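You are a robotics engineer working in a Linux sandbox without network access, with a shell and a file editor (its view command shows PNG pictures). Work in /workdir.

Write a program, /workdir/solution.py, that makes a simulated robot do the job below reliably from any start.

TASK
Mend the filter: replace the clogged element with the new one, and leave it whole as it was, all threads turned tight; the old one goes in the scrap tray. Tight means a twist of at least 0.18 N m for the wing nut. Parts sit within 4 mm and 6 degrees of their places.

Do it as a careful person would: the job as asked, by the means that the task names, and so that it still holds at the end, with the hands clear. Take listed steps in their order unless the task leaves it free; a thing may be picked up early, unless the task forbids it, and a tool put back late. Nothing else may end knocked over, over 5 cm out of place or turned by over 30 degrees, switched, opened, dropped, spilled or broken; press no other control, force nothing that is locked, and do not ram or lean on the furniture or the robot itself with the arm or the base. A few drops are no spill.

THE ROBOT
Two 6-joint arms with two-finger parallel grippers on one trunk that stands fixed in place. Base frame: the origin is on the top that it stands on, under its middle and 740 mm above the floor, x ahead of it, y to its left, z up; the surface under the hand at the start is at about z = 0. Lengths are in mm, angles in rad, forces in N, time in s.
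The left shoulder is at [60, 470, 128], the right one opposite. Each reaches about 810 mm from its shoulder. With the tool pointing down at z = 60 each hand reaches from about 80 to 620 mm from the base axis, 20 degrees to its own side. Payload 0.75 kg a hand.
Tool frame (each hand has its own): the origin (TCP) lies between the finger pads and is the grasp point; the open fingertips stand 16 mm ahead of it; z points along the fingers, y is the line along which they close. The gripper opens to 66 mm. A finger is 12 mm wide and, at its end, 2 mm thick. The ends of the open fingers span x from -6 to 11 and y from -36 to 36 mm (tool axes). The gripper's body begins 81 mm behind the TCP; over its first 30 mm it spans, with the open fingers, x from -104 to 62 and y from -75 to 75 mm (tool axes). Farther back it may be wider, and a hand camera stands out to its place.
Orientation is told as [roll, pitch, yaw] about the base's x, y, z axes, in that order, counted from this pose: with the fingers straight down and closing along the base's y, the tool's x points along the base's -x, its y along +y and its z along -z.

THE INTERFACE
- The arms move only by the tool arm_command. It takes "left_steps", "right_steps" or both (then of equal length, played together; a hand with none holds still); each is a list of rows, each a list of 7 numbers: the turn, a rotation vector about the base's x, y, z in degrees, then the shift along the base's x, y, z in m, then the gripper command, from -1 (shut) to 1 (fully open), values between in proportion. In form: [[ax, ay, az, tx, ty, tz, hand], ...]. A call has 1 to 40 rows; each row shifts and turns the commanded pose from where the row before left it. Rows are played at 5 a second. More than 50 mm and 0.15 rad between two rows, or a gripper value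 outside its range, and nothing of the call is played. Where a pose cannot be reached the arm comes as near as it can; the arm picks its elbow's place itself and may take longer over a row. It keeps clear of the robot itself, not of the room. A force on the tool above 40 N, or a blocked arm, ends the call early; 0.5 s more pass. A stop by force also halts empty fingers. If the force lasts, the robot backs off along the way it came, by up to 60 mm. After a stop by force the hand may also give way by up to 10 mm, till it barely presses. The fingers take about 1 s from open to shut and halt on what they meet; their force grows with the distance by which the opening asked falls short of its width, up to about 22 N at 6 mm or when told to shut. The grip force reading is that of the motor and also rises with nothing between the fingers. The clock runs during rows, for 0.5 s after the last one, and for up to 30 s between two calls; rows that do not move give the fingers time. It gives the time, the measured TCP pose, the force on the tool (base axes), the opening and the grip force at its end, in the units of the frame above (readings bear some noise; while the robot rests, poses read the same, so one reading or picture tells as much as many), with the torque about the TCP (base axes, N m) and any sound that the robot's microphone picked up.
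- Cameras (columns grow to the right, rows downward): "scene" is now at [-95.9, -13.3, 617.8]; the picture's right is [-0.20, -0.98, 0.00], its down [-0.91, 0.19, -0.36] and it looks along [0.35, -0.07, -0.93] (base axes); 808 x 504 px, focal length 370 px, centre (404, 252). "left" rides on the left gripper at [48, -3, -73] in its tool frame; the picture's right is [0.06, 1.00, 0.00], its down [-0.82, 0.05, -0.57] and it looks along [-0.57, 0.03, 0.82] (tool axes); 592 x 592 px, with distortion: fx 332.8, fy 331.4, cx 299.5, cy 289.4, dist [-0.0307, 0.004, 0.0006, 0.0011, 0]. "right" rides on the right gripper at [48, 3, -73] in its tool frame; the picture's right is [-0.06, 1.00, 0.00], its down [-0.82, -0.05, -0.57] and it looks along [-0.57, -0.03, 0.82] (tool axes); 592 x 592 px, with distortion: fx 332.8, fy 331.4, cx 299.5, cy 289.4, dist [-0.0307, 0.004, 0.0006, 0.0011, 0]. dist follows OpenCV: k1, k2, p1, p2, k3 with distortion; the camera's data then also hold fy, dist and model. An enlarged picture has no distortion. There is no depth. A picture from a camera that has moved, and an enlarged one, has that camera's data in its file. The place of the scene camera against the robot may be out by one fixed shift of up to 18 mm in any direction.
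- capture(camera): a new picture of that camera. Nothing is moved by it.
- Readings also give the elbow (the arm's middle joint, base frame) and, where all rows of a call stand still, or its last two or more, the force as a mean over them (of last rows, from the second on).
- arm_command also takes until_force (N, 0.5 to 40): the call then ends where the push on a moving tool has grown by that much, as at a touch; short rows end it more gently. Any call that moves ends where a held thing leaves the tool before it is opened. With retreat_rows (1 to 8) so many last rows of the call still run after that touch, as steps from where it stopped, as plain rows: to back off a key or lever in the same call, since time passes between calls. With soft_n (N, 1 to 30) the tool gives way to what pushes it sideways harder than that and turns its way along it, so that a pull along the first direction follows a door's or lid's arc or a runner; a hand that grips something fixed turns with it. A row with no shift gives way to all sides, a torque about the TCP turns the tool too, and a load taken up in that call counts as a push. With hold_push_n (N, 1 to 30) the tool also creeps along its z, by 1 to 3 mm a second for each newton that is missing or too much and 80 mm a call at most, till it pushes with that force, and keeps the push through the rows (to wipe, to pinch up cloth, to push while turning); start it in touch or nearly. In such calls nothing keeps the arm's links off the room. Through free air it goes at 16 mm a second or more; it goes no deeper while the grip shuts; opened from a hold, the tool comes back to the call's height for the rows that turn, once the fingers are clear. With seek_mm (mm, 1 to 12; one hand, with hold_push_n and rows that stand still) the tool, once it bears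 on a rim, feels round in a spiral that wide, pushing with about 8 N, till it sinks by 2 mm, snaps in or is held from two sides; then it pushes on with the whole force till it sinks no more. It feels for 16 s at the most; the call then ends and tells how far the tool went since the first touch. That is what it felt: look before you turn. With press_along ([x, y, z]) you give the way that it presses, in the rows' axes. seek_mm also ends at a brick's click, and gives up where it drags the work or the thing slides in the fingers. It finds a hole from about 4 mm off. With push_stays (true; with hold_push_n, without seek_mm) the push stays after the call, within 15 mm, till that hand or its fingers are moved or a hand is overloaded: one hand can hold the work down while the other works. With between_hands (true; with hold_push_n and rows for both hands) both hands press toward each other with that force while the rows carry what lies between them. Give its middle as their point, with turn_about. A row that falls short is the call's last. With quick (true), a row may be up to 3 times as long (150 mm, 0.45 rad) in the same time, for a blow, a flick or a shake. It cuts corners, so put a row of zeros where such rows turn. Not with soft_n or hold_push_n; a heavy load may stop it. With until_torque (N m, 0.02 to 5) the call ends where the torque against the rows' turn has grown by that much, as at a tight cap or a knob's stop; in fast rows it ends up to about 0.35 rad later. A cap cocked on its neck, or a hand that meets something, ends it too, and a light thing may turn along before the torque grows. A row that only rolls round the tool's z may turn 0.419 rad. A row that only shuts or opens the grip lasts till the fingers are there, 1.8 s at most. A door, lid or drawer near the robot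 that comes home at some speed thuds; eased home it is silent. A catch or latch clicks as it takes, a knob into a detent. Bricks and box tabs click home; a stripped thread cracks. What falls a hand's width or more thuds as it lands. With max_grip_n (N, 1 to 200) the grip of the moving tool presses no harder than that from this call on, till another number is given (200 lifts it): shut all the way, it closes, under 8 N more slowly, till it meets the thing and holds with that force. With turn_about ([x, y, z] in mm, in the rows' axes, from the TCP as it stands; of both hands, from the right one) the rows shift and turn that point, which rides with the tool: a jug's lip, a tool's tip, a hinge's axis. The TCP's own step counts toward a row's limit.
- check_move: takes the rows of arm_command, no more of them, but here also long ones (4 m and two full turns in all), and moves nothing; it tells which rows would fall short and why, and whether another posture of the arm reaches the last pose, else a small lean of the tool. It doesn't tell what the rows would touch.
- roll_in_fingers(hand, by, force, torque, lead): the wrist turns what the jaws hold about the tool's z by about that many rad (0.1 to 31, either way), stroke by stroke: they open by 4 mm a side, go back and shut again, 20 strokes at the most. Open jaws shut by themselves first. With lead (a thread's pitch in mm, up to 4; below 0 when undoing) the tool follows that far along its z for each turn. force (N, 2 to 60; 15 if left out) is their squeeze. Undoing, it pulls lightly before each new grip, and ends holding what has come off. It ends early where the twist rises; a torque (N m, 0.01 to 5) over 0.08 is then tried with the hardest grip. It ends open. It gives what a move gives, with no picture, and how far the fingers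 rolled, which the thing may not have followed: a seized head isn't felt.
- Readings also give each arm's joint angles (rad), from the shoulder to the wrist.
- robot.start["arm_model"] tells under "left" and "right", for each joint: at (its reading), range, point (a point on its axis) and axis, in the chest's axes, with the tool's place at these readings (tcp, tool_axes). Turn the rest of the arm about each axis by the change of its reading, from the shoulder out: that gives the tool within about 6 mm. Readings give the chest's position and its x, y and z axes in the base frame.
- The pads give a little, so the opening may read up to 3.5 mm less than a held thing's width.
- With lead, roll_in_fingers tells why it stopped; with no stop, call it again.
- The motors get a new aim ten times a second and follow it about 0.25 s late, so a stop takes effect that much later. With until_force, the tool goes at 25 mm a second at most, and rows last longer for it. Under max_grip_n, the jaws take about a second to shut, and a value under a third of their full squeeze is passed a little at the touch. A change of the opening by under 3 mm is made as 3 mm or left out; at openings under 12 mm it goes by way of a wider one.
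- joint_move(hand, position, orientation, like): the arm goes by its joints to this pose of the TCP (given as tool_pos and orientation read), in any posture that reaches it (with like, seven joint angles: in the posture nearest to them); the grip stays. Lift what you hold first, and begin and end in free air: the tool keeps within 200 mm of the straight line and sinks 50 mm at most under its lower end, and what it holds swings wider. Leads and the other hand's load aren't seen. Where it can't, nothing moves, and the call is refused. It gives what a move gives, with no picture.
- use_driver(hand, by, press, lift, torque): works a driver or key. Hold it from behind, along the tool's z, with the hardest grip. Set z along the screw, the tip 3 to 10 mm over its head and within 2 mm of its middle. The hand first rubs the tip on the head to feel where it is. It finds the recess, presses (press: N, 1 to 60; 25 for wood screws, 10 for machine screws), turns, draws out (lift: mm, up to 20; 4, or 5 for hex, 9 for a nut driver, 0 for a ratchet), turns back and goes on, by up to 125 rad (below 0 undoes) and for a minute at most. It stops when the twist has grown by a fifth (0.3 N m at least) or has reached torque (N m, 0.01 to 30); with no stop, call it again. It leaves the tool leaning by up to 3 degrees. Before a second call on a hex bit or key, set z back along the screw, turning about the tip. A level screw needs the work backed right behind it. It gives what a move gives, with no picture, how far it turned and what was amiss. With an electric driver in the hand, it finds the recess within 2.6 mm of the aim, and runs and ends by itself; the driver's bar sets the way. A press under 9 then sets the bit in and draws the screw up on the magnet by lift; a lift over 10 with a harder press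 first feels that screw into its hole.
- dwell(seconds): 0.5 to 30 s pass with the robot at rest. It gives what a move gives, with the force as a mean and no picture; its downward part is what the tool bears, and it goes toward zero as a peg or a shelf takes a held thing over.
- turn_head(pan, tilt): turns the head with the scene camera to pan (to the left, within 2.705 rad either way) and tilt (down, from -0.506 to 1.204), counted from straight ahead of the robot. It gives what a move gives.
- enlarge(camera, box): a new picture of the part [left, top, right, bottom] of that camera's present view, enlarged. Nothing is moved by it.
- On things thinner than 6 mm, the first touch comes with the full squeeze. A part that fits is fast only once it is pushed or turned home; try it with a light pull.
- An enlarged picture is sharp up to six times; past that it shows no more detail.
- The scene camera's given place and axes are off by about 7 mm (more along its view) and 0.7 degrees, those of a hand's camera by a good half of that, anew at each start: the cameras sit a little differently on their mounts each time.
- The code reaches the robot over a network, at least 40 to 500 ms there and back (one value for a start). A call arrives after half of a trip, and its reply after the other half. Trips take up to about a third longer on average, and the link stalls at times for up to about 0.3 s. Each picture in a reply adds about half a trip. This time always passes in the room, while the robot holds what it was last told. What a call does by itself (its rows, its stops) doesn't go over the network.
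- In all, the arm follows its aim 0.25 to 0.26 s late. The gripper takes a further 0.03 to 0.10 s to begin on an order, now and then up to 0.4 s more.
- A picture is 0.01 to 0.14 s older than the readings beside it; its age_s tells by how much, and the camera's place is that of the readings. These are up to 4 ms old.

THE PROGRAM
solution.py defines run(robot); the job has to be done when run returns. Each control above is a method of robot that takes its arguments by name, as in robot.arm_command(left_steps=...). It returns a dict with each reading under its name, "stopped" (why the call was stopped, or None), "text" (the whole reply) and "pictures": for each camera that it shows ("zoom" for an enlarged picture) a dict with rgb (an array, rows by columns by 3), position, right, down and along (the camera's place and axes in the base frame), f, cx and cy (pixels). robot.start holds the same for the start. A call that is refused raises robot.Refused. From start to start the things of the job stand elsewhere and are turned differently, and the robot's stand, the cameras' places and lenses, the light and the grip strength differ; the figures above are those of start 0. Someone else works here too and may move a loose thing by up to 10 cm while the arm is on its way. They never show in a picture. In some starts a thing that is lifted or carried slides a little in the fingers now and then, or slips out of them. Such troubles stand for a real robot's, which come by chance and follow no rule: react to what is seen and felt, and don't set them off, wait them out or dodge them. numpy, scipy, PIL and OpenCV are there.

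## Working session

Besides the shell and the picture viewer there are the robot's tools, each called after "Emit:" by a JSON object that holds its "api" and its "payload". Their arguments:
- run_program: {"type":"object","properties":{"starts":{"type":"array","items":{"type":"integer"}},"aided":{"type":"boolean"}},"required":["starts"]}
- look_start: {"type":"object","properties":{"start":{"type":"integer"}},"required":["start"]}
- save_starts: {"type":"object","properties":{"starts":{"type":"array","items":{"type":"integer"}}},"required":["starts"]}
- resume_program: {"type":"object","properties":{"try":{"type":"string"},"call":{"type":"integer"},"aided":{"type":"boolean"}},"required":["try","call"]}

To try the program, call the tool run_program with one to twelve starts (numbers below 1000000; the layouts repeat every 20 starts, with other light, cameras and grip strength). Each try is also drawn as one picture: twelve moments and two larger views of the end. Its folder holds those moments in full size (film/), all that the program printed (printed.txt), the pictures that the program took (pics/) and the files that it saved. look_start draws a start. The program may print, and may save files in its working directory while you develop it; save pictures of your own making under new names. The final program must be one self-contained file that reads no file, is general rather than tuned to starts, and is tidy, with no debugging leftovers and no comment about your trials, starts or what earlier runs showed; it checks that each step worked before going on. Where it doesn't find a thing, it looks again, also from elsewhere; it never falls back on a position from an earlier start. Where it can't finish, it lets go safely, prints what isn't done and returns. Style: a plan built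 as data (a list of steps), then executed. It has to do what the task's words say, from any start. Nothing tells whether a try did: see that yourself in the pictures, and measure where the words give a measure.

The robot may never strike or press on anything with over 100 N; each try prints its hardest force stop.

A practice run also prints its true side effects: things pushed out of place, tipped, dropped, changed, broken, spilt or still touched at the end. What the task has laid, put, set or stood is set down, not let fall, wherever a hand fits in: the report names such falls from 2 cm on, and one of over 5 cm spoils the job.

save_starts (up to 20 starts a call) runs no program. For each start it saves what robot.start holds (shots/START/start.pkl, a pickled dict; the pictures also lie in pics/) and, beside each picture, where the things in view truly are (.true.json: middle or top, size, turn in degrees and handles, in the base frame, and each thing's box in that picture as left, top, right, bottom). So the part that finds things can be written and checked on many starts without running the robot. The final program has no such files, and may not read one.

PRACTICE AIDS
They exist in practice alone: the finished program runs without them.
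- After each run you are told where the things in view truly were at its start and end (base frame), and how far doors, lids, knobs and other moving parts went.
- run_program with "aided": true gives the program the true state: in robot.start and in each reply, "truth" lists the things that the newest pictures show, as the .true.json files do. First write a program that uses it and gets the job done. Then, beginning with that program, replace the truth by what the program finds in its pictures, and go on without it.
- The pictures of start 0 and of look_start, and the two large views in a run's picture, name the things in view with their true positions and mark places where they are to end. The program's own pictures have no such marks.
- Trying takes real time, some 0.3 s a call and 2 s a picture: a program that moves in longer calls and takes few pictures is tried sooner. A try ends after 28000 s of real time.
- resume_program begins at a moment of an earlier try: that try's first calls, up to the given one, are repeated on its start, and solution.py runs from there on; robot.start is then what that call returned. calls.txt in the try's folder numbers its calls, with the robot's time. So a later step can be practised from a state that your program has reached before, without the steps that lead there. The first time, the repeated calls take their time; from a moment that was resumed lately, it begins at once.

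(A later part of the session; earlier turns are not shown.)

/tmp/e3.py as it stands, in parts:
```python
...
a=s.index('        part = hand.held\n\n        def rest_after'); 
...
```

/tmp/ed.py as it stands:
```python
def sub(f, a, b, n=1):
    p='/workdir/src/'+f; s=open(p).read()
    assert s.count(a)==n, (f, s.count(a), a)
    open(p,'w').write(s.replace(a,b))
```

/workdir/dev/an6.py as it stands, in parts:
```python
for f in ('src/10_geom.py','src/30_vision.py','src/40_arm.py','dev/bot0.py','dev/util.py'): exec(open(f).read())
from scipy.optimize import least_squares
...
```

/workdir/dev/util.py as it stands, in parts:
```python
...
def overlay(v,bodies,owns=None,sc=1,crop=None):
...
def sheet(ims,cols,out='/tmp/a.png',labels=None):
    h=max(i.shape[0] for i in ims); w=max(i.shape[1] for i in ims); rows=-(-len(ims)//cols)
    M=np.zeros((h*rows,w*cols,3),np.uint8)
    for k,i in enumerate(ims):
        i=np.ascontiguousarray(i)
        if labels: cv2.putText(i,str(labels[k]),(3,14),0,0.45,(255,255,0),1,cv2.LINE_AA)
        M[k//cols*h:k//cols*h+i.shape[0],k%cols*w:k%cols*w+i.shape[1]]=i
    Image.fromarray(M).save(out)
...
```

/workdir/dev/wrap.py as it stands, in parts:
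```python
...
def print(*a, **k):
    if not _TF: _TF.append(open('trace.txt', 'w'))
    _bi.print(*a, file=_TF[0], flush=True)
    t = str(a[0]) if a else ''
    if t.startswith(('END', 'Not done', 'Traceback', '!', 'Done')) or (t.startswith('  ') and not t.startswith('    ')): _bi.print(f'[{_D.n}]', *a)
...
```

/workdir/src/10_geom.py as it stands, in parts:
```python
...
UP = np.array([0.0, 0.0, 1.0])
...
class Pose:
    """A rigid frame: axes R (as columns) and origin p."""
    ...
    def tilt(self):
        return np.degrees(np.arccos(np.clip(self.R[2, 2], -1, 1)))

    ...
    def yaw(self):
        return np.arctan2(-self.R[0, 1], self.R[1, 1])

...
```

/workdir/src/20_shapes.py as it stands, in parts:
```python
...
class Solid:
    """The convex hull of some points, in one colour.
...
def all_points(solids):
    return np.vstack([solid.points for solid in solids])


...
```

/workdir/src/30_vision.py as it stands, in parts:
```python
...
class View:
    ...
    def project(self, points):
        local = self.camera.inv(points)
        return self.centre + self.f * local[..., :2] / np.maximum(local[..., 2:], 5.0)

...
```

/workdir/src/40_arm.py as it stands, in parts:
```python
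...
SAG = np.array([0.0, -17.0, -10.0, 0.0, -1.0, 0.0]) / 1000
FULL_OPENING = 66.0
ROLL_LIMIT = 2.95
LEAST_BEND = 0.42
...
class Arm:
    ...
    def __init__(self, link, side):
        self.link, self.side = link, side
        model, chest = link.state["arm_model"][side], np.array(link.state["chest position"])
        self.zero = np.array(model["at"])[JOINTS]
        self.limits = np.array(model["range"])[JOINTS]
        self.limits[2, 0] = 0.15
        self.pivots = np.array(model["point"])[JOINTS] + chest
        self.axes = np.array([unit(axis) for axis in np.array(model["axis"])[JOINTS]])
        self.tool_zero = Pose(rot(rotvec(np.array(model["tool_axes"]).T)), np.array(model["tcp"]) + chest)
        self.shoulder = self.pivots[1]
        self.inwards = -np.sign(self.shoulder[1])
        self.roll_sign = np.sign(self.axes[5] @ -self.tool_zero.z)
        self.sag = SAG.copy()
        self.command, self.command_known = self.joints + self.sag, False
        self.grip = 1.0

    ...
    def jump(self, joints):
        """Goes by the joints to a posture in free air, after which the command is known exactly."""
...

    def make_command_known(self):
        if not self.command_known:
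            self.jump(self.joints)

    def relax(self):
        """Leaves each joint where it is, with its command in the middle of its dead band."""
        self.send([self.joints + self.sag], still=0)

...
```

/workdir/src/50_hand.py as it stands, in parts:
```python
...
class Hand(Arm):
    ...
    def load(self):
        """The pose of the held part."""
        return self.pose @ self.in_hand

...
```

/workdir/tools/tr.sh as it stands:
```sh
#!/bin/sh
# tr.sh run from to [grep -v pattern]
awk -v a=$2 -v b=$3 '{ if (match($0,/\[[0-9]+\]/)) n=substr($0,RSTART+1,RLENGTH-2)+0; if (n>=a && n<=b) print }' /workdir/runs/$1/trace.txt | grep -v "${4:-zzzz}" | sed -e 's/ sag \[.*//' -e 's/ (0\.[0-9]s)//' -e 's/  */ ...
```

```bash
cd /workdir && cat > /tmp/sagstat2.py <<'E'
import re,glob,numpy as np,os
SAG=np.array([0,-17,-10,0,-1,0])
for f in sorted(glob.glob('runs/0[23]*_start*/trace.txt')):
    run=f.split('/')[1]
    if int(run[:3])<23: continue
    step=0;S={2:[],10:[]};J={2:[],10:[]};side=''
    for l in open(f):
        m=re.match(r'=== STEP (\d+)',l)
        if m: step=int(m.group(1))
        m=re.search(r'roll (-?3\.1) \w+ (\w) .*J6 (\S+) .*sag \[(.*)\]',l)
        if m and step in S:
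            S[step].append(np.array(m.group(4).split(),float)); J[step].append(float(m.group(3))); side=m.group(2)
    out=run+' '+side
    for s in S:
        if S[s]: out+=f' | step {s} n {len(S[s])} J6 {min(J[s]):5.2f} {max(J[s]):5.2f} drift {(S[s][-1]-S[s][0]).astype(int)}'
    print(out)
E
python3 /tmp/sagstat2.py | head -70; python3 - <<'E'
import pickle
S=pickle.load(open('/workdir/shots/0/start.pkl','rb'))
print(S['arm_model']['right']['range'])
E
```

```text
023_start32 l | step 2 n 28 J6 -0.20  2.97 drift [ 2  1 -4 -1  4 -6]
023_start33 r | step 2 n 27 J6 -0.67  2.69 drift [ 0  1 -2  1  4 -3] | step 10 n 25 J6 -0.23  3.00 drift [-1  5 -1 -3  3  2]
023_start34 r | step 2 n 28 J6 -0.57  2.69 drift [ 0  5 -5  1  2 -1] | step 10 n 25 J6 -0.18  2.99 drift [-1  4 -2 -2  3  0]
023_start35 r | step 2 n 29 J6 -0.46  2.76 drift [ 2 -1  3 -3  0 -2] | step 10 n 25 J6 -0.30  2.99 drift [ 1 -6 10  0 -4  5]
023_start36 r | step 2 n 30 J6 -0.62  2.74 drift [ 0  2 -2  3  3 -4] | step 10 n 25 J6 -0.23  3.00 drift [-1  3  0 -2  4  6]
023_start37 r | step 2 n 27 J6 -0.25  2.95 drift [ 0 -2  0  1  6 -2] | step 10 n 25 J6 -0.20  2.99 drift [ 0 -2  3  4 -2  3]
023_start38 r | step 2 n 28 J6 -0.33  2.94 drift [ 2 -2 -3 -1  4  2] | step 10 n 27 J6 -0.37  2.99 drift [ 0 -1  1 -2  1  5]
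023_start39 l | step 2 n 28 J6 -0.37  2.87 drift [ 0  1 -4  2  4 -1] | step 10 n 25 J6 -2.99  0.27 drift [ 0  0 -3  1 -3  1]
023_start40 r | step 2 n 29 J6 -0.26  2.94 drift [-2 -1  0  3  1  3] | step 10 n 25 J6 -0.25  3.00 drift [ 1  6 -3 -1 -4  2]
023_start41 l | step 2 n 28 J6 -0.16  3.00 drift [ 0  0 -2  1  6 -1] | step 10 n 25 J6 -3.00  0.21 drift [ 3 -3  5  1 -4  0]
023_start42 l | step 2 n 30 J6 -0.55  2.65 drift [-2  2  3  2 -3  2] | step 10 n 25 J6 -2.99  0.19 drift [ 1  0  0  2 -4 -2]
023_start43 l | step 2 n 28 J6 -0.20  2.97 drift [ 1 -2  4  0 -2 -4] | step 10 n 25 J6 -3.00  0.22 drift [-1  2 -7  0  6  3]
024_start32 l | step 2 n 30 J6 -0.27  2.95 drift [ 1 -1  1  1  0  2] | step 10 n 27 J6 -2.99  0.16 drift [ 0 -4  6  0 -7  0]
024_start44 l | step 2 n 28 J6 -0.45  2.73 drift [ 1 -1 -1  1  2 -1] | step 10 n 25 J6 -2.99  0.20 drift [-2 -4  0 -2  2 -1]
024_start45 l | step 2 n 30 J6 -0.43  2.76 drift [ 0  0 -7  0  7 -1] | step 10 n 25 J6 -2.99  0.18 drift [  1 -15  28   1 -15   2]
024_start46 l | step 2 n 28 J6 -0.35  2.80 drift [ 0 -2  8  2 -8 -3] | step 10 n 25 J6 -3.00  0.17 drift [-1  2  0  5  3  4]
024_start47 r | step 2 n 32 J6 -2.99  2.98 drift [-1  1 -4 -2  3 -3] | step 10 n 25 J6 -0.21  2.99 drift [0 1 1 3 0 3]
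024_start48 l | step 2 n 28 J6 -0.69  2.56 drift [-1  2 -3 -1  3  0] | step 10 n 25 J6 -2.99  0.25 drift [  0 -17  23  -2  -7  -1]
024_start49 r | step 2 n 31 J6 -0.33  2.86 drift [ 0 -2  0 -2  1  1] | step 10 n 25 J6 -0.20  2.99 drift [ 1 -2  4  0 -2 -1]
024_start50 r | step 2 n 31 J6 -0.40  2.96 drift [-1 -2  3  0  0 -2] | step 10 n 25 J6 -0.19  3.00 drift [ 0 -9 20  0 -5  3]
024_start51 r | step 2 n 32 J6 -2.99  2.99 drift [ 0  0  0 -1  3 -5] | step 10 n 27 J6 -0.26  2.99 drift [  2 -11  17   1  -2   2]
024_start52 r | step 2 n 31 J6 -0.33  2.97 drift [-1 -3  3  5 -3 -4] | step 10 n 25 J6 -0.36  2.99 drift [-2 -4  0  4 -1  8]
024_start53 r | step 2 n 28 J6 -0.67  2.55 drift [ 0 -2 -2  0  5  2] | step 10 n 25 J6 -0.23  3.00 drift [-1  2  1  3 -1  0]
024_start54 r | step 2 n 29 J6 -0.56  2.82 drift [0 0 1 0 0 0] | step 10 n 25 J6 -0.20  2.99 drift [ 0 -1 -3  0  1  5]
026_start56 r | step 2 n 34 J6 -0.63  2.60 drift [ 1  1 -4  1 -1 -4] | step 10 n 27 J6 -1.54  2.99 drift [ -2  -4  10   2 -15  -3]
026_start63 r | step 2 n 30 J6 -2.99  0.27 drift [ 2  2 -1 -3  6 -1] | step 10 n 25 J6 -0.24  2.99 drift [ 0 -2  0 -2  0 -1]
026_start65 l | step 2 n 28 J6 -0.54  2.75 drift [-1 -8  7 -1 -3  2] | step 10 n 25 J6 -3.00  0.16 drift [-1 -8  8  1 -7  1]
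026_start66 l | step 2 n 28 J6 -0.38  2.80 drift [-1 -1  0  0  2 -2] | step 10 n 25 J6 -2.99  0.18 drift [ 0  1 -1 -1  3  0]
026_start67 r | step 2 n 34 J6 -2.99  3.00 drift [ 0 -2  4 -1 -1 -3] | step 10 n 25 J6 -0.27  2.99 drift [ 0  1 -3 -1  4 -1]
026_start68 l | step 2 n 28 J6 -0.57  2.64 drift [ 0  1  1  2  3 -4] | step 10 n 25 J6 -2.99  0.33 drift [-1  1  5 -1 -4  3]
026_start69 l | step 2 n 28 J6 -0.57  2.74 drift [-2  4 -9 -1  7 -3] | step 10 n 25 J6 -3.00  0.15 drift [ 0  3 -5  0  4 -2]
026_start70 r | step 2 n 29 J6 -0.39  2.87 drift [ 0  0  1 -1 -1  2] | step 10 n 25 J6 -0.15  3.00 drift [ 0 -4  4 -3 -4 -4]
026_start71 r | step 2 n 34 J6 -2.99  2.99 drift [-1 -1 -2 -1  3 -2] | step 10 n 25 J6 -0.16  2.99 drift [ 2  0  1  2  2 -1]
026_start72 l | step 2 n 28 J6 -0.27  2.96 drift [-3  0  2  1 -1 -3] | step 10 n 25 J6 -2.99  0.32 drift [ -2  -7   9  -1 -10   1]
026_start73 r | step 2 n 33 J6 -0.67  2.61 drift [-1  3 -8  0  8  5] | step 10 n 25 J6 -0.19  3.00 drift [ 3  0  0  1 -4  5]
026_start74 r | step 2 n 31 J6 -0.56  2.77 drift [ 0 -2 -3 -1  3 -3] | step 10 n 25 J6 -0.21  2.99 drift [-1  1 -8  2  1  2]
027_start56 r | step 2 n 31 J6 -0.64  2.60 drift [ 3  2 -2  0 -2  1] | step 10 n 25 J6 -0.19  2.99 drift [  1   8 -10   1   6  -4]
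027_start63 l | step 2 n 26 J6 -0.22  2.98 drift [-2  1 -2  4  1 -1] | step 10 n 27 J6 -3.00  0.20 drift [  3 -15  26   3  -7   6]
027_start66 l | step 2 n 28 J6 -0.34  2.89 drift [-3 -1  4  2 -1 -6] | step 10 n 25 J6 -2.99  0.24 drift [ 0  0  3  2 -5 -3]
027_start75 r | step 2 n 29 J6 -0.45  2.76 drift [ 1 -7  8  1 -2  3] | step 10 n 25 J6 -0.15  3.00 drift [ 1  1  0 -2  2 -2]
027_start76 r | step 2 n 29 J6 -0.62  2.67 drift [-3  6 -8  0  7 -3] | step 10 n 25 J6 -0.28  2.99 drift [  1 -25  28   1 -24   5]
027_start77 r | step 2 n 30 J6 -2.99  2.98 drift [ 0 -6  8  2 -4 -1] | step 10 n 25 J6 -0.30  2.99 drift [ 0 -2  4 -1 -2  5]
027_start78 r | step 2 n 31 J6 -0.34  2.90 drift [-2 -9 -1 -1  1  5]
027_start79 l | step 2 n 30 J6 -0.30  2.89 drift [3 2 2 0 0 3] | step 10 n 25 J6 -2.99  0.28 drift [ 0  0  4  4 -2 -1]
027_start80 r | step 2 n 30 J6 -2.99  2.94 drift [-1 -3  3 -1 -2  0] | step 10 n 25 J6 -0.27  2.99 drift [ 0  3  0  1 -2  1]
027_start81 r | step 2 n 32 J6 -2.99  2.97 drift [ 1 -1  2  1 -1  7] | step 10 n 25 J6 -0.28  2.99 drift [ 0 -3 -1  0  3 -2]
027_start82 l | step 2 n 28 J6 -0.48  2.76 drift [ 0  1  0  0  1 -2] | step 10 n 25 J6 -2.99  0.33 drift [-1  2  3  2 -3 -4]
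027_start84 l | step 2 n 28 J6 -0.42  2.74 drift [-2 -4  2 -1  2 -3] | step 10 n 25 J6 -2.99  0.25 drift [-1  2 -3 -2  4 -1]
028_start76 r | step 2 n 29 J6 -0.63  2.62 drift [-1 -1 -1  0  1 -3] | step 10 n 25 J6 -0.27  2.99 drift [  3 -10  27  -1 -17   7]
028_start78 r | step 2 n 29 J6 -0.33  2.96 drift [ 0 -5  2 -4  2  1] | step 10 n 27 J6 -0.19  3.00 drift [ -1 -12  12   2  -9   4]
028_start80 r | step 2 n 34 J6 -3.01  2.98 drift [ 1  4  1 -3  2  4] | step 10 n 25 J6 -0.22  2.99 drift [-1  5 -1 -3  2  1]
028_start85 r | step 2 n 29 J6 -0.37  2.93 drift [ 0 -3  4  2 -1 -4] | step 10 n 25 J6 -0.21  3.00 drift [ 2 -6  7 -3 -7  3]
028_start87 r | step 2 n 29 J6 -0.32  2.85 drift [ 0  0 -6 -1  6  3] | step 10 n 25 J6 -0.16  3.00 drift [ 2  3 -5  0  6 -1]
028_start88 l | step 2 n 28 J6 -0.65  2.55 drift [ 0 -2 -1 -2  0  2] | step 10 n 25 J6 -3.00  0.17 drift [-2  1  1  1  0 -7]
028_start89 r | step 2 n 29 J6 -0.34  2.82 drift [ 1 -5  7  0 -3 -3] | step 10 n 25 J6 -0.29  2.99 drift [-1 -2 -7  0  3 -4]
028_start90 r | step 2 n 29 J6 -0.40  2.86 drift [-2  0  4  2 -2 -1] | step 10 n 25 J6 -0.15  3.00 drift [-1  3 -4  0  4  0]
028_start91 l | step 2 n 30 J6 -0.35  2.87 drift [ 0 -6  9  1 -5 -1] | step 10 n 25 J6 -2.99  0.30 drift [-2  4 -5  2  1 -3]
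028_start92 r | step 2 n 34 J6 -3.01  2.98 drift [ 1  1 -6  2  7  6] | step 10 n 25 J6 -0.15  3.00 drift [-1  0 -1  0  0  0]
028_start93 r | step 2 n 29 J6 -0.69  2.53 drift [-2  3 -2  2  2 -1] | step 10 n 25 J6 -0.19  3.00 drift [ 5  3  0 -4 -1  5]
028_start94 r | step 2 n 29 J6 -0.55  2.64 drift [ 3 -1  6  2 -3  1] | step 10 n 25 J6 -0.20  3.00 drift [-2  3 -5  1  5  7]
029_start100 r | step 2 n 29 J6 -0.25  2.98 drift [-1 -1  1  0  1 -1]
029_start102 l | step 2 n 28 J6 -0.48  2.67 drift [ 1  0  1 -1  0  1] | step 10 n 25 J6 -2.99  0.28 drift [-3  2  2 -1  1 -1]
029_start104 l | step 2 n 28 J6 -0.49  2.73 drift [ 1 -3  3 -1 -3  5] | step 10 n 25 J6 -3.00  0.16 drift [ 1  0 -6  2  7  0]
029_start105 l | step 2 n 30 J6 -0.42  2.76 drift [ 0  2  0 -2 -2  1]
029_start106 l | step 2 n 26 J6 -0.40  2.80 drift [-3  1  4  0  0  0] | step 10 n 25 J6 -3.00  0.24 drift [-1 -2  4  2 -3  1]
029_start108 l | step 2 n 28 J6 -0.65  2.56 drift [-1  3 -3  1  2 -2]
029_start110 r | step 2 n 29 J6 -0.39  2.86 drift [ 1 -6  2  1 -1  0] | step 10 n 25 J6 -0.69  2.49 drift [-1  5 -2  0  8 -6]
029_start111 r | step 2 n 28 J6 -2.99  2.99 drift [ 3  1  2 -2  0  1]
029_start113 r | step 2 n 31 J6 -0.68  2.54 drift [-1  2 -8  1  4  4]
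029_start114 r | step 2 n 30 J6 -0.56  2.67 drift [ 2 -4  3 -1  2  6] | step 10 n 27 J6 -0.13  3.01 drift [ 1  5  2  0 -1 -8]
[[-3.05433, 3.05433], [-1.81514, 1.22173], [0.0, 0.0], [0.03491, 3.10669], [-3.05433, 3.05433], [-1.8326, 2.19911], [-3.05433, 3.05433]]
```

```bash
cd /workdir && cp -r src /tmp/src_bak11 && python3 - <<'E'
exec(open('/tmp/ed.py').read())
sub('40_arm.py','''    def make_command_known(self):
        if not self.command_known:
            self.jump(self.joints)
''','''    def make_command_known(self):
        """Sets the command anew if a stop has cut it short, or an unlikely sag shows that it has crept off."""
        if np.abs(self.sag - SAG).max() > SAG_DOUBT:
            self.sag, self.command_known = SAG, False
        if not self.command_known:
            self.jump(self.joints)
''')
sub('40_arm.py','''FULL_OPENING = 66.0
''','''SAG_DOUBT = 0.013
FULL_OPENING = 66.0
''')
sub('40_arm.py','self.sag = SAG.copy()','self.sag = SAG')
E
cat runs/031_start102/printed.txt; W=200 sh tools/tr.sh 031_start102 395 470
```

```text
[134] ! DROP wing nut from [103.  145.3 181.3]
[136]   the wing nut has slipped out of the fingers
[158] ! DROP cover from [186.5 111.4 191.9]
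[160]   the cover has slipped out of the fingers
[327]   the new element is not where it was
[417]   the fingers do not get down beside the cover
[432]   the fingers do not get down beside the cover
[445]   the fingers do not get down beside the cover
[456]   the fingers do not get down beside the cover
[469]   the fingers do not get down beside the cover
[481]   the fingers do not get down beside the cover
[481] ! way_out cover [ 37.8 -48.   39. ] ('left', array([ 97.8, -13.4,  24.3]), 28, -150) [-65.  -37.5   0. ]
[595]   the fingers do not get down beside the cover
[599]   the cover lies otherwise than thought
[602]   the cover lies otherwise than thought
[604]   the cover lies otherwise than thought
[606]   the cover lies otherwise than thought
[609]   the cover lies otherwise than thought
[612]   the cover lies otherwise than thought
[626]   the cover is not where it was
[626] Not done: put the cover back; put the wing nut on; tighten the wing nut; take the hands clear
[627] END calls 627 sim 940.6 real 974 cpu 79
 [402] 559s ease_to True miss [ 0. -1.1 2.2] l at [231.2 119.5 121.9] yaw -61 J6 0.02 o 27.1 F [ 1.6 -1.4 9.2] M [0.17, -0.01, -0.02] load [230.1 120.1 104.2] [0.2 0.1] off [-21.6 22.3 -2.2]
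 [403] 561s opening l at [223. 115.2 120.3] yaw -62 J6 0.02 o 65.8 F [-1.5 -3.2 6.1] M [0.17, -0.02, 0.01] load [222. 115.7 102.6] [0.1 0.4] off [-21.6 22.3 -2.2]
 [405] 562s pin share 0.92 moved [ 0.2 -0.3 -0.7] at [230.5 120.7 -0.7] tilt [-0.1 0.2] yaw -0 
 [405] 562s sight spring share 0.91 moved [ 0.3 -0.7 -0.2] at [230.5 120.5 105.8] tilt [-0.4 -0. ] yaw 3 TRUE[405] [250.0, 99.0] z[106.0, 122.0] yaw-120.0 tilt0
put the cover back
=== STEP 8 at call 405, t=562.5
 route cover [ 80.8 -51.2 39. ] tilt 90 yaw 142 None None
 route cover [ 80.8 -51.2 39. ] tilt 90 yaw 142 None ('right', -28, -38)
 [406] 569s cross miss [-6.3 0.3 3.5] l at [182.1 454.9 352.1] yaw -46 J6 -0.54 o 66.0 F [ 0.2 -1.4 -3.3] M [-0.03, -0.01, 0.09] off [-21.6 22.3 -1.4]
 [407] 575s cross miss [-0.5 -1. -1.3] r at [ 29.5 -13.2 146.7] yaw -37 J6 1.86 o 66.0 F [-0.1 -3.8 -0.4] M [-0.01, -0.09, 0.12] off [-21.6 22.3 -1.4]
 [408] 575s sight cover share 0.81 moved [-1.1 1.2 1.4] at [ 79.9 -49.6 41.5] tilt 92 yaw 143 TRUE[408] [71.0, -54.0] z[-2.0, 82.0] yaw52.0 tilt90
 [409] 577s settle miss [ 1. -0.9 -0.7] r at [ 29.7 -12.2 103.3] yaw -37 J6 1.77 o 66.0 F [1. 2.2 1.8] M [-0.1, 0.0, -0.02] off [-21.6 22.3 -1.4]
 [410] 577s sight cover share 0.72 moved [-1.2 -0.1 0.5] at [ 78.8 -49.6 40.8] tilt 92 yaw 143 TRUE[410] [71.0, -54.0] z[-2.0, 82.0] yaw52.0 tilt90
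 [417] STOP None | [] [48.8, -34.3, 55.6] [-1.5, 0.3, 2.2] [-0.04, -0.03, 0.02]
 [417] 585s ease_to False miss [-0.3 -0.6 15.2] r at [ 27.2 -12. 54.2] yaw -37 J6 1.67 o 66.0 F [-1.5 0.3 2.2] M [-0.04, -0.03, 0.02] off [-21.6 22.3 -1.4]
 the fingers do not get down beside the cover
 route cover [ 78.8 -49.7 39. ] tilt 90 yaw 143 None None
 route cover [ 78.8 -49.7 39. ] tilt 90 yaw 143 None ('left', -28, -37)
 [419] 592s cross miss [-0.6 -0.9 1.8] r at [ 187.8 -411.1 350.4] yaw 45 J6 -0.55 o 66.0 F [ 1.6 -0.2 0.7] M [-0.05, 0.04, 0.02] off [-21.6 22.3 -1.4]
 [420] 598s cross miss [ 3.6 -1.8 -3.5] l at [ 31.1 -13.2 129.5] yaw -36 J6 0.90 o 66.0 F [-0.1 10. -1.4] M [-0.05, -0.03, -0.02] off [-21.6 22.3 -1.4]
 [421] 598s sight cover share 0.80 moved [-16.9 -19.6 -0.2] at [ 61.6 -69.7 38.5] tilt 90 yaw 142 TRUE[421] [57.0, -72.0] z[-13.0, 94.0] yaw-128.0 tilt90
 [424] 602s settle miss [ 0.6 0.1 -2.5] l at [ 11.4 -30.6 101.5] yaw -37 J6 0.95 o 66.0 F [ 1.2 -8.3 -1. ] M [0.03, 0.06, -0.09] off [-21.6 22.3 -1.4]
 [425] 602s sight cover share 0.80 moved [-0.7 -0.1 -1. ] at [ 61.1 -69.6 37.6] tilt 89 yaw 143 TRUE[425] [57.0, -72.0] z[-13.0, 94.0] yaw-128.0 tilt90
 [432] STOP None | [] [31.2, -53.9, 55.8] [1.7, -9.9, 7.9] [0.41, -0.09, 0.0]
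 [432] 612s ease_to False miss [-0.5 -0.7 15.4] l at [ 9.6 -31.6 54.4] yaw -37 J6 0.87 o 66.0 F [ 1.7 -9.9 7.9] M [0.41, -0.09, 0.0] off [-21.6 22.3 -1.4]
 the fingers do not get down beside the cover
 route cover [ 61. -69.6 39. ] tilt 90 yaw 143 None None
 route cover [ 61. -69.6 39. ] tilt 90 yaw 143 None ('right', 42, 143)
 [434] 619s cross miss [-14. 1.2 5.6] l at [174.4 455.8 354.2] yaw -46 J6 -0.54 o 66.0 F [-0.3 -1.9 2.8] M [0.04, 0.02, 0.09] off [-21.6 22.3 -1.4]
 [435] 625s cross miss [-1.8 -0.6 0.6] r at [ 95.3 -97.8 148.6] yaw 143 J6 -1.81 o 66.0 F [-1.6 -5.1 -0.4] M [-0.12, 0.07, 0.01] off [-21.6 22.3 -1.4]
 [436] 625s sight cover share 0.76 moved [ 4.6 -3.6 -2.6] at [ 65.8 -73. 37.1] tilt 91 yaw 143 TRUE[436] [57.0, -72.0] z[-13.0, 94.0] yaw-128.0 tilt90
 [437] 629s settle miss [-0.7 -0.6 -0.2] r at [ 17.1 -37.9 103.8] yaw 143 J6 -1.75 o 66.0 F [-0.7 -5.5 0.5] M [0.01, -0.03, 0.09] off [-21.6 22.3 -1.4]
 [438] 629s sight cover share 0.84 moved [-4.6 5.7 -0.5] at [ 64.6 -69.7 39.7] tilt 92 yaw 144 TRUE[438] [57.0, -72.0] z[-13.0, 94.0] yaw-128.0 tilt90
 [445] STOP None | [] [36.9, -54.3, 58.2] [0.0, 1.4, 3.2] [-0.04, 0.0, 0.07]
 [445] 637s ease_to False miss [ 0.9 0.7 17.8] r at [ 15.3 -32. 56.8] yaw 143 J6 -1.90 o 66.0 F [0. 1.4 3.2] M [-0.04, 0.0, 0.07] off [-21.6 22.3 -1.4]
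 the fingers do not get down beside the cover
 route cover [ 65.9 -70.7 39. ] tilt 90 yaw 144 None None
 route cover [ 65.9 -70.7 39. ] tilt 90 yaw 144 None ('right', -28, -36)
 [447] 647s cross miss [-0.4 -1.6 0.3] r at [ 14. -34.3 148.3] yaw -37 J6 1.86 o 66.0 F [ 0.1 0.2 -0.6] M [-0.04, 0.02, 0.03] off [-21.6 22.3 -1.4]
 [448] 647s sight cover share 0.80 moved [2.9 4.2 1.6] at [ 68.8 -66.6 41.7] tilt 92 yaw 143 TRUE[448] [60.0, -71.0] z[-10.0, 90.0] yaw-128.0 tilt90
 [449] 649s settle miss [-0.4 0.4 -1.3] r at [ 17. -28.1 102.7] yaw -36 J6 1.76 o 66.0 F [-0.6 0.3 2.7] M [-0.07, 0.01, 0.01] off [-21.6 22.3 -1.4]
 [450] 649s sight cover share 0.74 moved [-1.3 0. 0.6] at [ 67.6 -66.4 40.5] tilt 92 yaw 144 TRUE[450] [60.0, -71.0] z[-10.0, 90.0] yaw-128.0 tilt90
 [456] STOP None | [] [37.2, -50.4, 59.2] [0.1, 1.5, 2.9] [-0.06, -0.02, 0.02]
 [456] 656s ease_to False miss [-0.4 0.5 18.8] r at [ 15.6 -28.1 57.8] yaw -36 J6 1.67 o 66.0 F [0.1 1.5 2.9] M [-0.06, -0.02, 0.02] off [-21.6 22.3 -1.4]
 the fingers do not get down beside the cover
 route cover [ 67.6 -66.4 39. ] tilt 90 yaw 144 None None
 route cover [ 67.6 -66.4 39. ] tilt 90 yaw 144 None ('left', -21, -36)
 [458] 664s cross miss [-2.3 -1.2 0.5] r at [ 186.1 -411.4 349.1] yaw 45 J6 -0.54 o 66.0 F [ 0.7 -0.6 -1.9] M [-0.05, 0.03, -0.06] off [-21.6 22.3 -1.4]
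 [459] 670s cross miss [ 3.1 -0. -0.6] l at [ 19.1 -28.6 132.4] yaw -36 J6 0.94 o 66.0 F [-0.4 12.5 -2.5] M [-0.08, -0.04, -0.03] off [-21.6 22.3 -1.4]
 [460] 670s sight cover share 0.68 moved [-2.8 -1.7 0.9] at [ 64.6 -68.4 39.9] tilt 90 yaw 143 TRUE[460] [60.0, -71.0] z[-10.0, 90.0] yaw-128.0 tilt90
 [460] 670s sight cover share 0.15 moved [ 5.8 -8.3 4.5] at [ 44.3 -54.5 4.6] tilt [ 3. -0.2] yaw -0 TRUE[460] [60.0, -71.0] z[-10.0, 90.0] yaw-128.0 tilt90
 [460] 670s sight cover share 0.70 moved [-2.8 -1.7 0.9] at [ 64.6 -68.4 39.9] tilt 90 yaw 143 TRUE[460] [60.0, -71.0] z[-10.0, 90.0] yaw-128.0 tilt90
 [460] 670s sight cover share 0.35 moved [ 1.4 -2.7 0.2] at [ 59.3 -60.9 62.6] tilt 141 yaw 146 TRUE[460] [60.0, -71.0] z[-10.0, 90.0] yaw-128.0 tilt90
 [460] 670s sight cover share 0.19 moved [ 4.4 -3.1 -10.2] at [ 44.1 -51.3 57.8] tilt [0.9 3.3] yaw -0 TRUE[460] [60.0, -71.0] z[-10.0, 90.0] yaw-128.0 tilt90
 [461] 672s settle miss [1.5 0.2 0.1] l at [ 15. -29.8 104.1] yaw -37 J6 0.90 o 66.0 F [ 1.1 -13.7 1.2] M [0.04, 0.03, 0.06] off [-21.6 22.3 -1.4]
 [462] 672s sight cover share 0.59 moved [ 0.5 -0.2 0.6] at [ 64.9 -69. 39.5] tilt 90 yaw 142 TRUE[462] [60.0, -71.0] z[-10.0, 90.0] yaw-128.0 tilt90
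 [469] STOP None | [] [36.5, -51.8, 55.9] [0.5, 1.4, 3.0] [-0.01, 0.02, -0.06]
 [469] 680s ease_to False miss [ 0.6 0.5 15.5] l at [ 14.9 -29.5 54.5] yaw -37 J6 0.85 o 66.0 F [0.5 1.4 3. ] M [-0.01, 0.02, -0.06] off [-21.6 22.3 -1.4]
 the fingers do not get down beside the cover
 route cover [ 65. -69. 39.] tilt 90 yaw 142 None None
 route cover [ 65. -69. 39.] tilt 90 yaw 142 None ('left', -21, -38)
```

```bash
cd /workdir && cat /tmp/nutv_set.py; cat /tmp/nutv_show.py; cat dev/env.py; cat dev/util.py; free -g
```

```text
exec(open('/workdir/dev/env.py').read())
import re
out=[]
for d in sorted(glob.glob('runs/02[1-9]_*')+glob.glob('runs/03*_*')):
    run=os.path.basename(d)
    if not os.path.exists(d+'/fits.pkl'): continue
    T={}
    for l in open(d+'/trace.txt'):
        m=re.match(r'\s+\[(\d+)\] \S+ (sight|search_table) wing nut.*TRUE\[(\d+)\] \[([-\d.]+), ([-\d.]+)\] z\[([-\d.]+), ([-\d.]+)\] yaw([-\d.]+) tilt(\d+)',l)
        if m and m[1]==m[3]: T[int(m[1])]=[float(x) for x in m.groups()[2:]]
    if not any(t[6]>45 for t in T.values()): continue
    best={}
    try:
        for v,r,B,S in refits(run,('sight','search_table'),'wing nut'):
            if r['n'] not in T or T[r['n']][3]>30: continue
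            t=T[r['n']]; P=Pose(*r['pose']); c=P(UP*12)
            if np.hypot(c[0]-t[1],c[1]-t[2])>45: continue
            sc=r['share']+(abs(P.tilt-t[6])<14)
            if r['n'] not in best or sc>best[r['n']][2]: best[r['n']]=(v,r,sc)
    except Exception as e: print(run,e)
    for n,(v,r,sc) in best.items():
        if T[n][6]<45 and n%3: continue
        out.append((run,n,r['who'],r['share'],v.rgb.astype(np.float16),{k:getattr(v,k) for k in ('f','centre','gains','size')},(v.camera.R,v.camera.p),r,sc>1,T[n]))
pickle.dump(out,open('/tmp/nutviews.pkl','wb'))
import collections
print(len(out),sorted(collections.Counter((o[2],int(o[9][6]),o[8]) for o in out).items()))
exec(open('/workdir/dev/env.py').read())
V=pickle.load(open('/tmp/nutviews.pkl','rb'))
S=[v for v in V if v[2]=='sight' and v[9][6]>45 and v[8]]
S=sorted(S,key=lambda v:v[3]); S=S[:len(S)*2//3:max(1,len(S)*2//3//24)][:24]
ims=[];lab=[]
for v in S:
    w=View.__new__(View); w.__dict__.update(v[5]); w.rgb=v[4].astype(np.float32); w.camera=Pose(*v[6]); r=v[7]
    B=[([Solid(p.astype(float),c,ww,f) for p,c,ww,f in S_],Pose(*P)) for S_,P in r['bodies']]
    px=w.project(B[r['own']][1](all_points(B[r['own']][0]))); c=(px.min(0)+px.max(0))/2; h=(px.max(0)-px.min(0)).max()/2+12
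    im=overlay(w,B,[r['own']],sc=2,crop=[*(c-h),*(c+h)]); ims.append(cv2.resize(im,(310,310))); lab.append(f'{v[0][:3]}_{v[0][9:]} {v[1]} {v[3]:.2f} t{Pose(*r["pose"]).tilt:.0f}/{v[9][6]:.0f}')
sheet(ims,6,'/tmp/a.png',lab)
import glob
for _f in sorted(glob.glob('/workdir/src/*.py')): exec(open(_f).read())
exec(open('/workdir/dev/util.py').read())
import json,pickle,glob,os,sys
from PIL import Image
np.set_printoptions(precision=2,suppress=True,linewidth=200)
def load(f,gains=(1.,1.,1.)):
    p=json.load(open(f[:-4]+'.json')); p['rgb']=np.array(Image.open(f).convert('RGB')); return View(p,gains)
def overlay(v,bodies,owns=None,sc=1,crop=None):
    im=np.clip(v.rgb,0,255).astype(np.uint8); im=cv2.resize(im,None,fx=sc,fy=sc,interpolation=cv2.INTER_CUBIC)
    for o in (owns if owns is not None else range(len(bodies))):
        for s,pl,n in outline_points(v,bodies,o):
            px=v.project(bodies[o][1](pl)); off,cl=find_borders(v,px,n,s.colour,3)
            for u,ok in zip((px+0.5)*sc-0.5,(cl>0.3)&(abs(off)<1.5)):
                cv2.circle(im,tuple(np.round(u*8).astype(int)),6,(255,0,255) if ok else (255,0,0),-1,cv2.LINE_AA,3)
    if crop is not None:
        c=np.array(crop)*sc; im=im[int(max(c[1],0)):int(c[3]),int(max(c[0],0)):int(c[2])]
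    return im
def sheet(ims,cols,out='/tmp/a.png',labels=None):
    h=max(i.shape[0] for i in ims); w=max(i.shape[1] for i in ims); rows=-(-len(ims)//cols)
    M=np.zeros((h*rows,w*cols,3),np.uint8)
    for k,i in enumerate(ims):
        i=np.ascontiguousarray(i)
        if labels: cv2.putText(i,str(labels[k]),(3,14),0,0.45,(255,255,0),1,cv2.LINE_AA)
        M[k//cols*h:k//cols*h+i.shape[0],k%cols*w:k%cols*w+i.shape[1]]=i
    Image.fromarray(M).save(out)
def calibrate(views,poses,build,d,free,rounds=4,reach=4,prior=3.0,posefree=True):
    """views[i] sees build(d,i) (list of solids) at poses[i]; fits dims and poses together"""
    from scipy.optimize import least_squares
    from scipy.sparse import lil_matrix
    d=dict(d); d0=dict(d)
    for it in range(rounds):
        rows=[];rhs=[];W=[];n=len(free)+6*len(views)
        for i,v in enumerate(views):
            S=build(d,i); Sd=[build({**d,k:d[k]+0.05},i) for k in free]
            for s,pl,nm in outline_points(v,[(S,poses[i])],0):
                si=[j for j,x in enumerate(S) if x is s][0]
                # locate each sample between two vertices
                hull=cv2.convexHull(v.project(poses[i](s.points)).astype(np.float32),returnPoints=False)[:,0]
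                A=s.points[hull];Bv=s.points[np.roll(hull,-1)];e=Bv-A
                lam=np.clip(np.einsum('nkc,kc->nk',pl[:,None]-A,e)/(np.sum(e*e,1)+1e-9),0,1)
                k=np.argmin(np.linalg.norm(A+lam[...,None]*e-pl[:,None],axis=2),1); l=lam[np.arange(len(pl)),k][:,None]
                px=v.project(poses[i](pl)); off,cl=find_borders(v,px,nm,s.colour,reach)
                Jm=np.zeros((len(pl),n))
                for j in range(len(free)):
                    P=Sd[j][si].points; q=P[hull[k]]*(1-l)+P[np.roll(hull,-1)[k]]*l
                    Jm[:,j]=np.sum((v.project(poses[i](q))-px)*nm,1)/0.05
                for j in range(6):
                    x=np.zeros(6);x[j]=0.01
                    Jm[:,len(free)+6*i+j]=np.sum((v.project(poses[i].turned(rot(np.radians(x[3:])),poses[i].p).shifted(x[:3])(pl))-px)*nm,1)/0.01
                rows.append(Jm);rhs.append(off);W.append(ramp(cl,0.2,0.5)*s.weight/(1+(off/(reach/4))**2))
        Jm=np.vstack(rows);r=np.concatenate(rhs);W=np.concatenate(W)
        reg=np.r_[np.full(len(free),1/prior**2),np.tile(1/np.array(posefree if not isinstance(posefree,bool) else [30,30,30,10,10,10],float)**2,len(views))]
        x=np.linalg.solve((Jm.T*W)@Jm+np.diag(reg),(Jm.T*W)@r-np.r_[[(d[k]-d0[k])/prior**2 for k in free],np.zeros(6*len(views))])
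        for j,k in enumerate(free): d[k]+=x[j]
        for i in range(len(views)):
            y=x[len(free)+6*i:][:6]; poses[i]=poses[i].turned(rot(np.radians(y[3:])),poses[i].p).shifted(y[:3])
    print('rms',np.sqrt(np.sum(W*r*r)/W.sum()).round(2),{k:round(float(d[k]),2) for k in free})
    return d
def looks(run):
    """(view, record, number) of every logged picture of a run"""
    files={}
    for f in sorted(glob.glob(f'runs/{run}/pics/*.json')):
        if 'true' in f: continue
        j=json.load(open(f)); files.setdefault((os.path.basename(f)[4:-5].split('_')[-1],tuple(np.round(j['position'],1)),round(j['f'],1),round(j.get('age_s',0),3)),[]).append(f[:-5]+'.png')
    out={}
    for rec in pickle.load(open(f'runs/{run}/log.pkl','rb')):
        for c,p in rec['pictures'].items():
            k=(c,tuple(np.round(p['position'],1)),round(p['f'],1),round(p.get('age_s',0),3))
            if files.get(k):
                f=files[k].pop(0); out[int(os.path.basename(f).split('_')[0])]=(f,rec)
    return out
def seen(f,rec,gains=(1.,1.,1.)):
    v=load(f,gains)
    if 'cam' in rec: v.camera=Pose(*rec['cam'])
    return v
def refits(run, who=None, name=None):
    """(view, record, bodies, starts) of the logged fits of a run"""
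    L=[r['n'] for r in pickle.load(open(f'/workdir/runs/{run}/log.pkl','rb')) if r['name'] in ('capture','enlarge')]
    F=sorted([f for f in glob.glob(f'/workdir/runs/{run}/pics/*.png') if not os.path.basename(f).startswith('000')], key=lambda f:int(os.path.basename(f).split('_')[0]))
    pic=dict(zip(L,F))
    for r in pickle.load(open(f'/workdir/runs/{run}/fits.pkl','rb')):
        if (who and r['who'] not in who) or (name and r['name']!=name) or r['n'] not in pic: continue
        v=load(pic[r['n']],r['gains']); v.camera=Pose(*r['cam'])
        B=[([Solid(p.astype(float),c,w,f) for p,c,w,f in S],Pose(*P)) for S,P in r['bodies']]
        yield v,r,B,[Pose(*s) for s in r['starts']]
               total        used        free      shared  buff/cache   available
Mem:               3           0           3           0           0           3
Swap:              0           0           0
```

```bash
cd /workdir && cat > /tmp/nutv_set.py <<'E'
exec(open('/workdir/dev/env.py').read())
import re,collections
out=[]
for d in sorted(glob.glob('runs/02[1-9]_*')+glob.glob('runs/03*_*')):
    run=os.path.basename(d)
    if not os.path.exists(d+'/fits.pkl'): continue
    T={}
    for l in open(d+'/trace.txt'):
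        m=re.match(r'\s+\[(\d+)\] \S+ (sight|search_table) wing nut.*TRUE\[(\d+)\] \[([-\d.]+), ([-\d.]+)\] z\[([-\d.]+), ([-\d.]+)\] yaw([-\d.]+) tilt(\d+)',l)
        if m and m[1]==m[3]: T[int(m[1])]=[float(x) for x in m.groups()[2:]]
    if not any(t[6]>45 for t in T.values()): continue
    L=[r['n'] for r in pickle.load(open(f'{d}/log.pkl','rb')) if r['name'] in ('capture','enlarge')]
    F=sorted([f for f in glob.glob(f'/workdir/{d}/pics/*.png') if not os.path.basename(f).startswith('000')], key=lambda f:int(os.path.basename(f).split('_')[0]))
    pic=dict(zip(L,F)); best={}
    for r in pickle.load(open(f'{d}/fits.pkl','rb')):
        if r['who'] not in ('sight','search_table') or r['name']!='wing nut' or r['n'] not in T or r['n'] not in pic or T[r['n']][3]>30: continue
        t=T[r['n']]; P=Pose(*r['pose']); c=P(UP*12)
        if np.hypot(c[0]-t[1],c[1]-t[2])>45: continue
        sc=r['share']+(abs(P.tilt-t[6])<14)
        if r['n'] not in best or sc>best[r['n']][1]: best[r['n']]=(r,sc)
    for n,(r,sc) in best.items():
        r=dict(r); r['starts']=r['starts'][:1]
        out.append(dict(run=run,n=n,who=r['who'],share=r['share'],pic=pic[n],r=r,ok=sc>1,T=T[n]))
pickle.dump(out,open('/tmp/nutviews.pkl','wb'))
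print(len(out),sorted(collections.Counter((o['who'],int(o['T'][6]),o['ok']) for o in out).items()))
E
python3 /tmp/nutv_set.py
cat > /tmp/nutv_lib.py <<'E'
exec(open('/workdir/dev/env.py').read())
V=pickle.load(open('/tmp/nutviews.pkl','rb'))
def get(v):
    r=v['r']; w=load(v['pic'],r['gains']); w.camera=Pose(*r['cam'])
    B=[([Solid(p.astype(float),c,ww,f) for p,c,ww,f in S_],Pose(*P)) for S_,P in r['bodies']]
    return w,B,r['own']
def crop(w,B,own,raw=False,size=310):
    px=w.project(B[own][1](all_points(B[own][0]))); c=(px.min(0)+px.max(0))/2; h=(px.max(0)-px.min(0)).max()/2+12
    im=overlay(w,B,[] if raw else [own],sc=2,crop=[*(c-h),*(c+h)]); return cv2.resize(im,(size,size))
E
cat > /tmp/nutv_show.py <<'E'
exec(open('/tmp/nutv_lib.py').read())
S=[v for v in V if v['who']=='sight' and v['T'][6]>45 and v['ok']]
S=sorted(S,key=lambda v:v['share']); S=S[:len(S)*2//3:max(1,len(S)*2//3//24)][:24]
ims=[];lab=[]
for v in S:
    ims.append(crop(*get(v))); lab.append(f"{v['run'][:3]}_{v['run'][9:]} {v['n']} {v['share']:.2f} t{Pose(*v['r']['pose']).tilt:.0f}/{v['T'][6]:.0f}")
sheet(ims,6,'/tmp/a.png',lab)
E
python3 /tmp/nutv_show.py
```

```text
1082 [(('search_table', 0, np.True_), 9), (('search_table', 90, np.False_), 14), (('search_table', 90, np.True_), 632), (('search_table', 119, np.True_), 96), (('search_table', 180, np.False_), 1), (('sight', 0, np.True_), 85), (('sight', 90, np.False_), 32), (('sight', 90, np.True_), 120), (('sight', 119, np.False_), 10), (('sight', 119, np.True_), 83)]
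```

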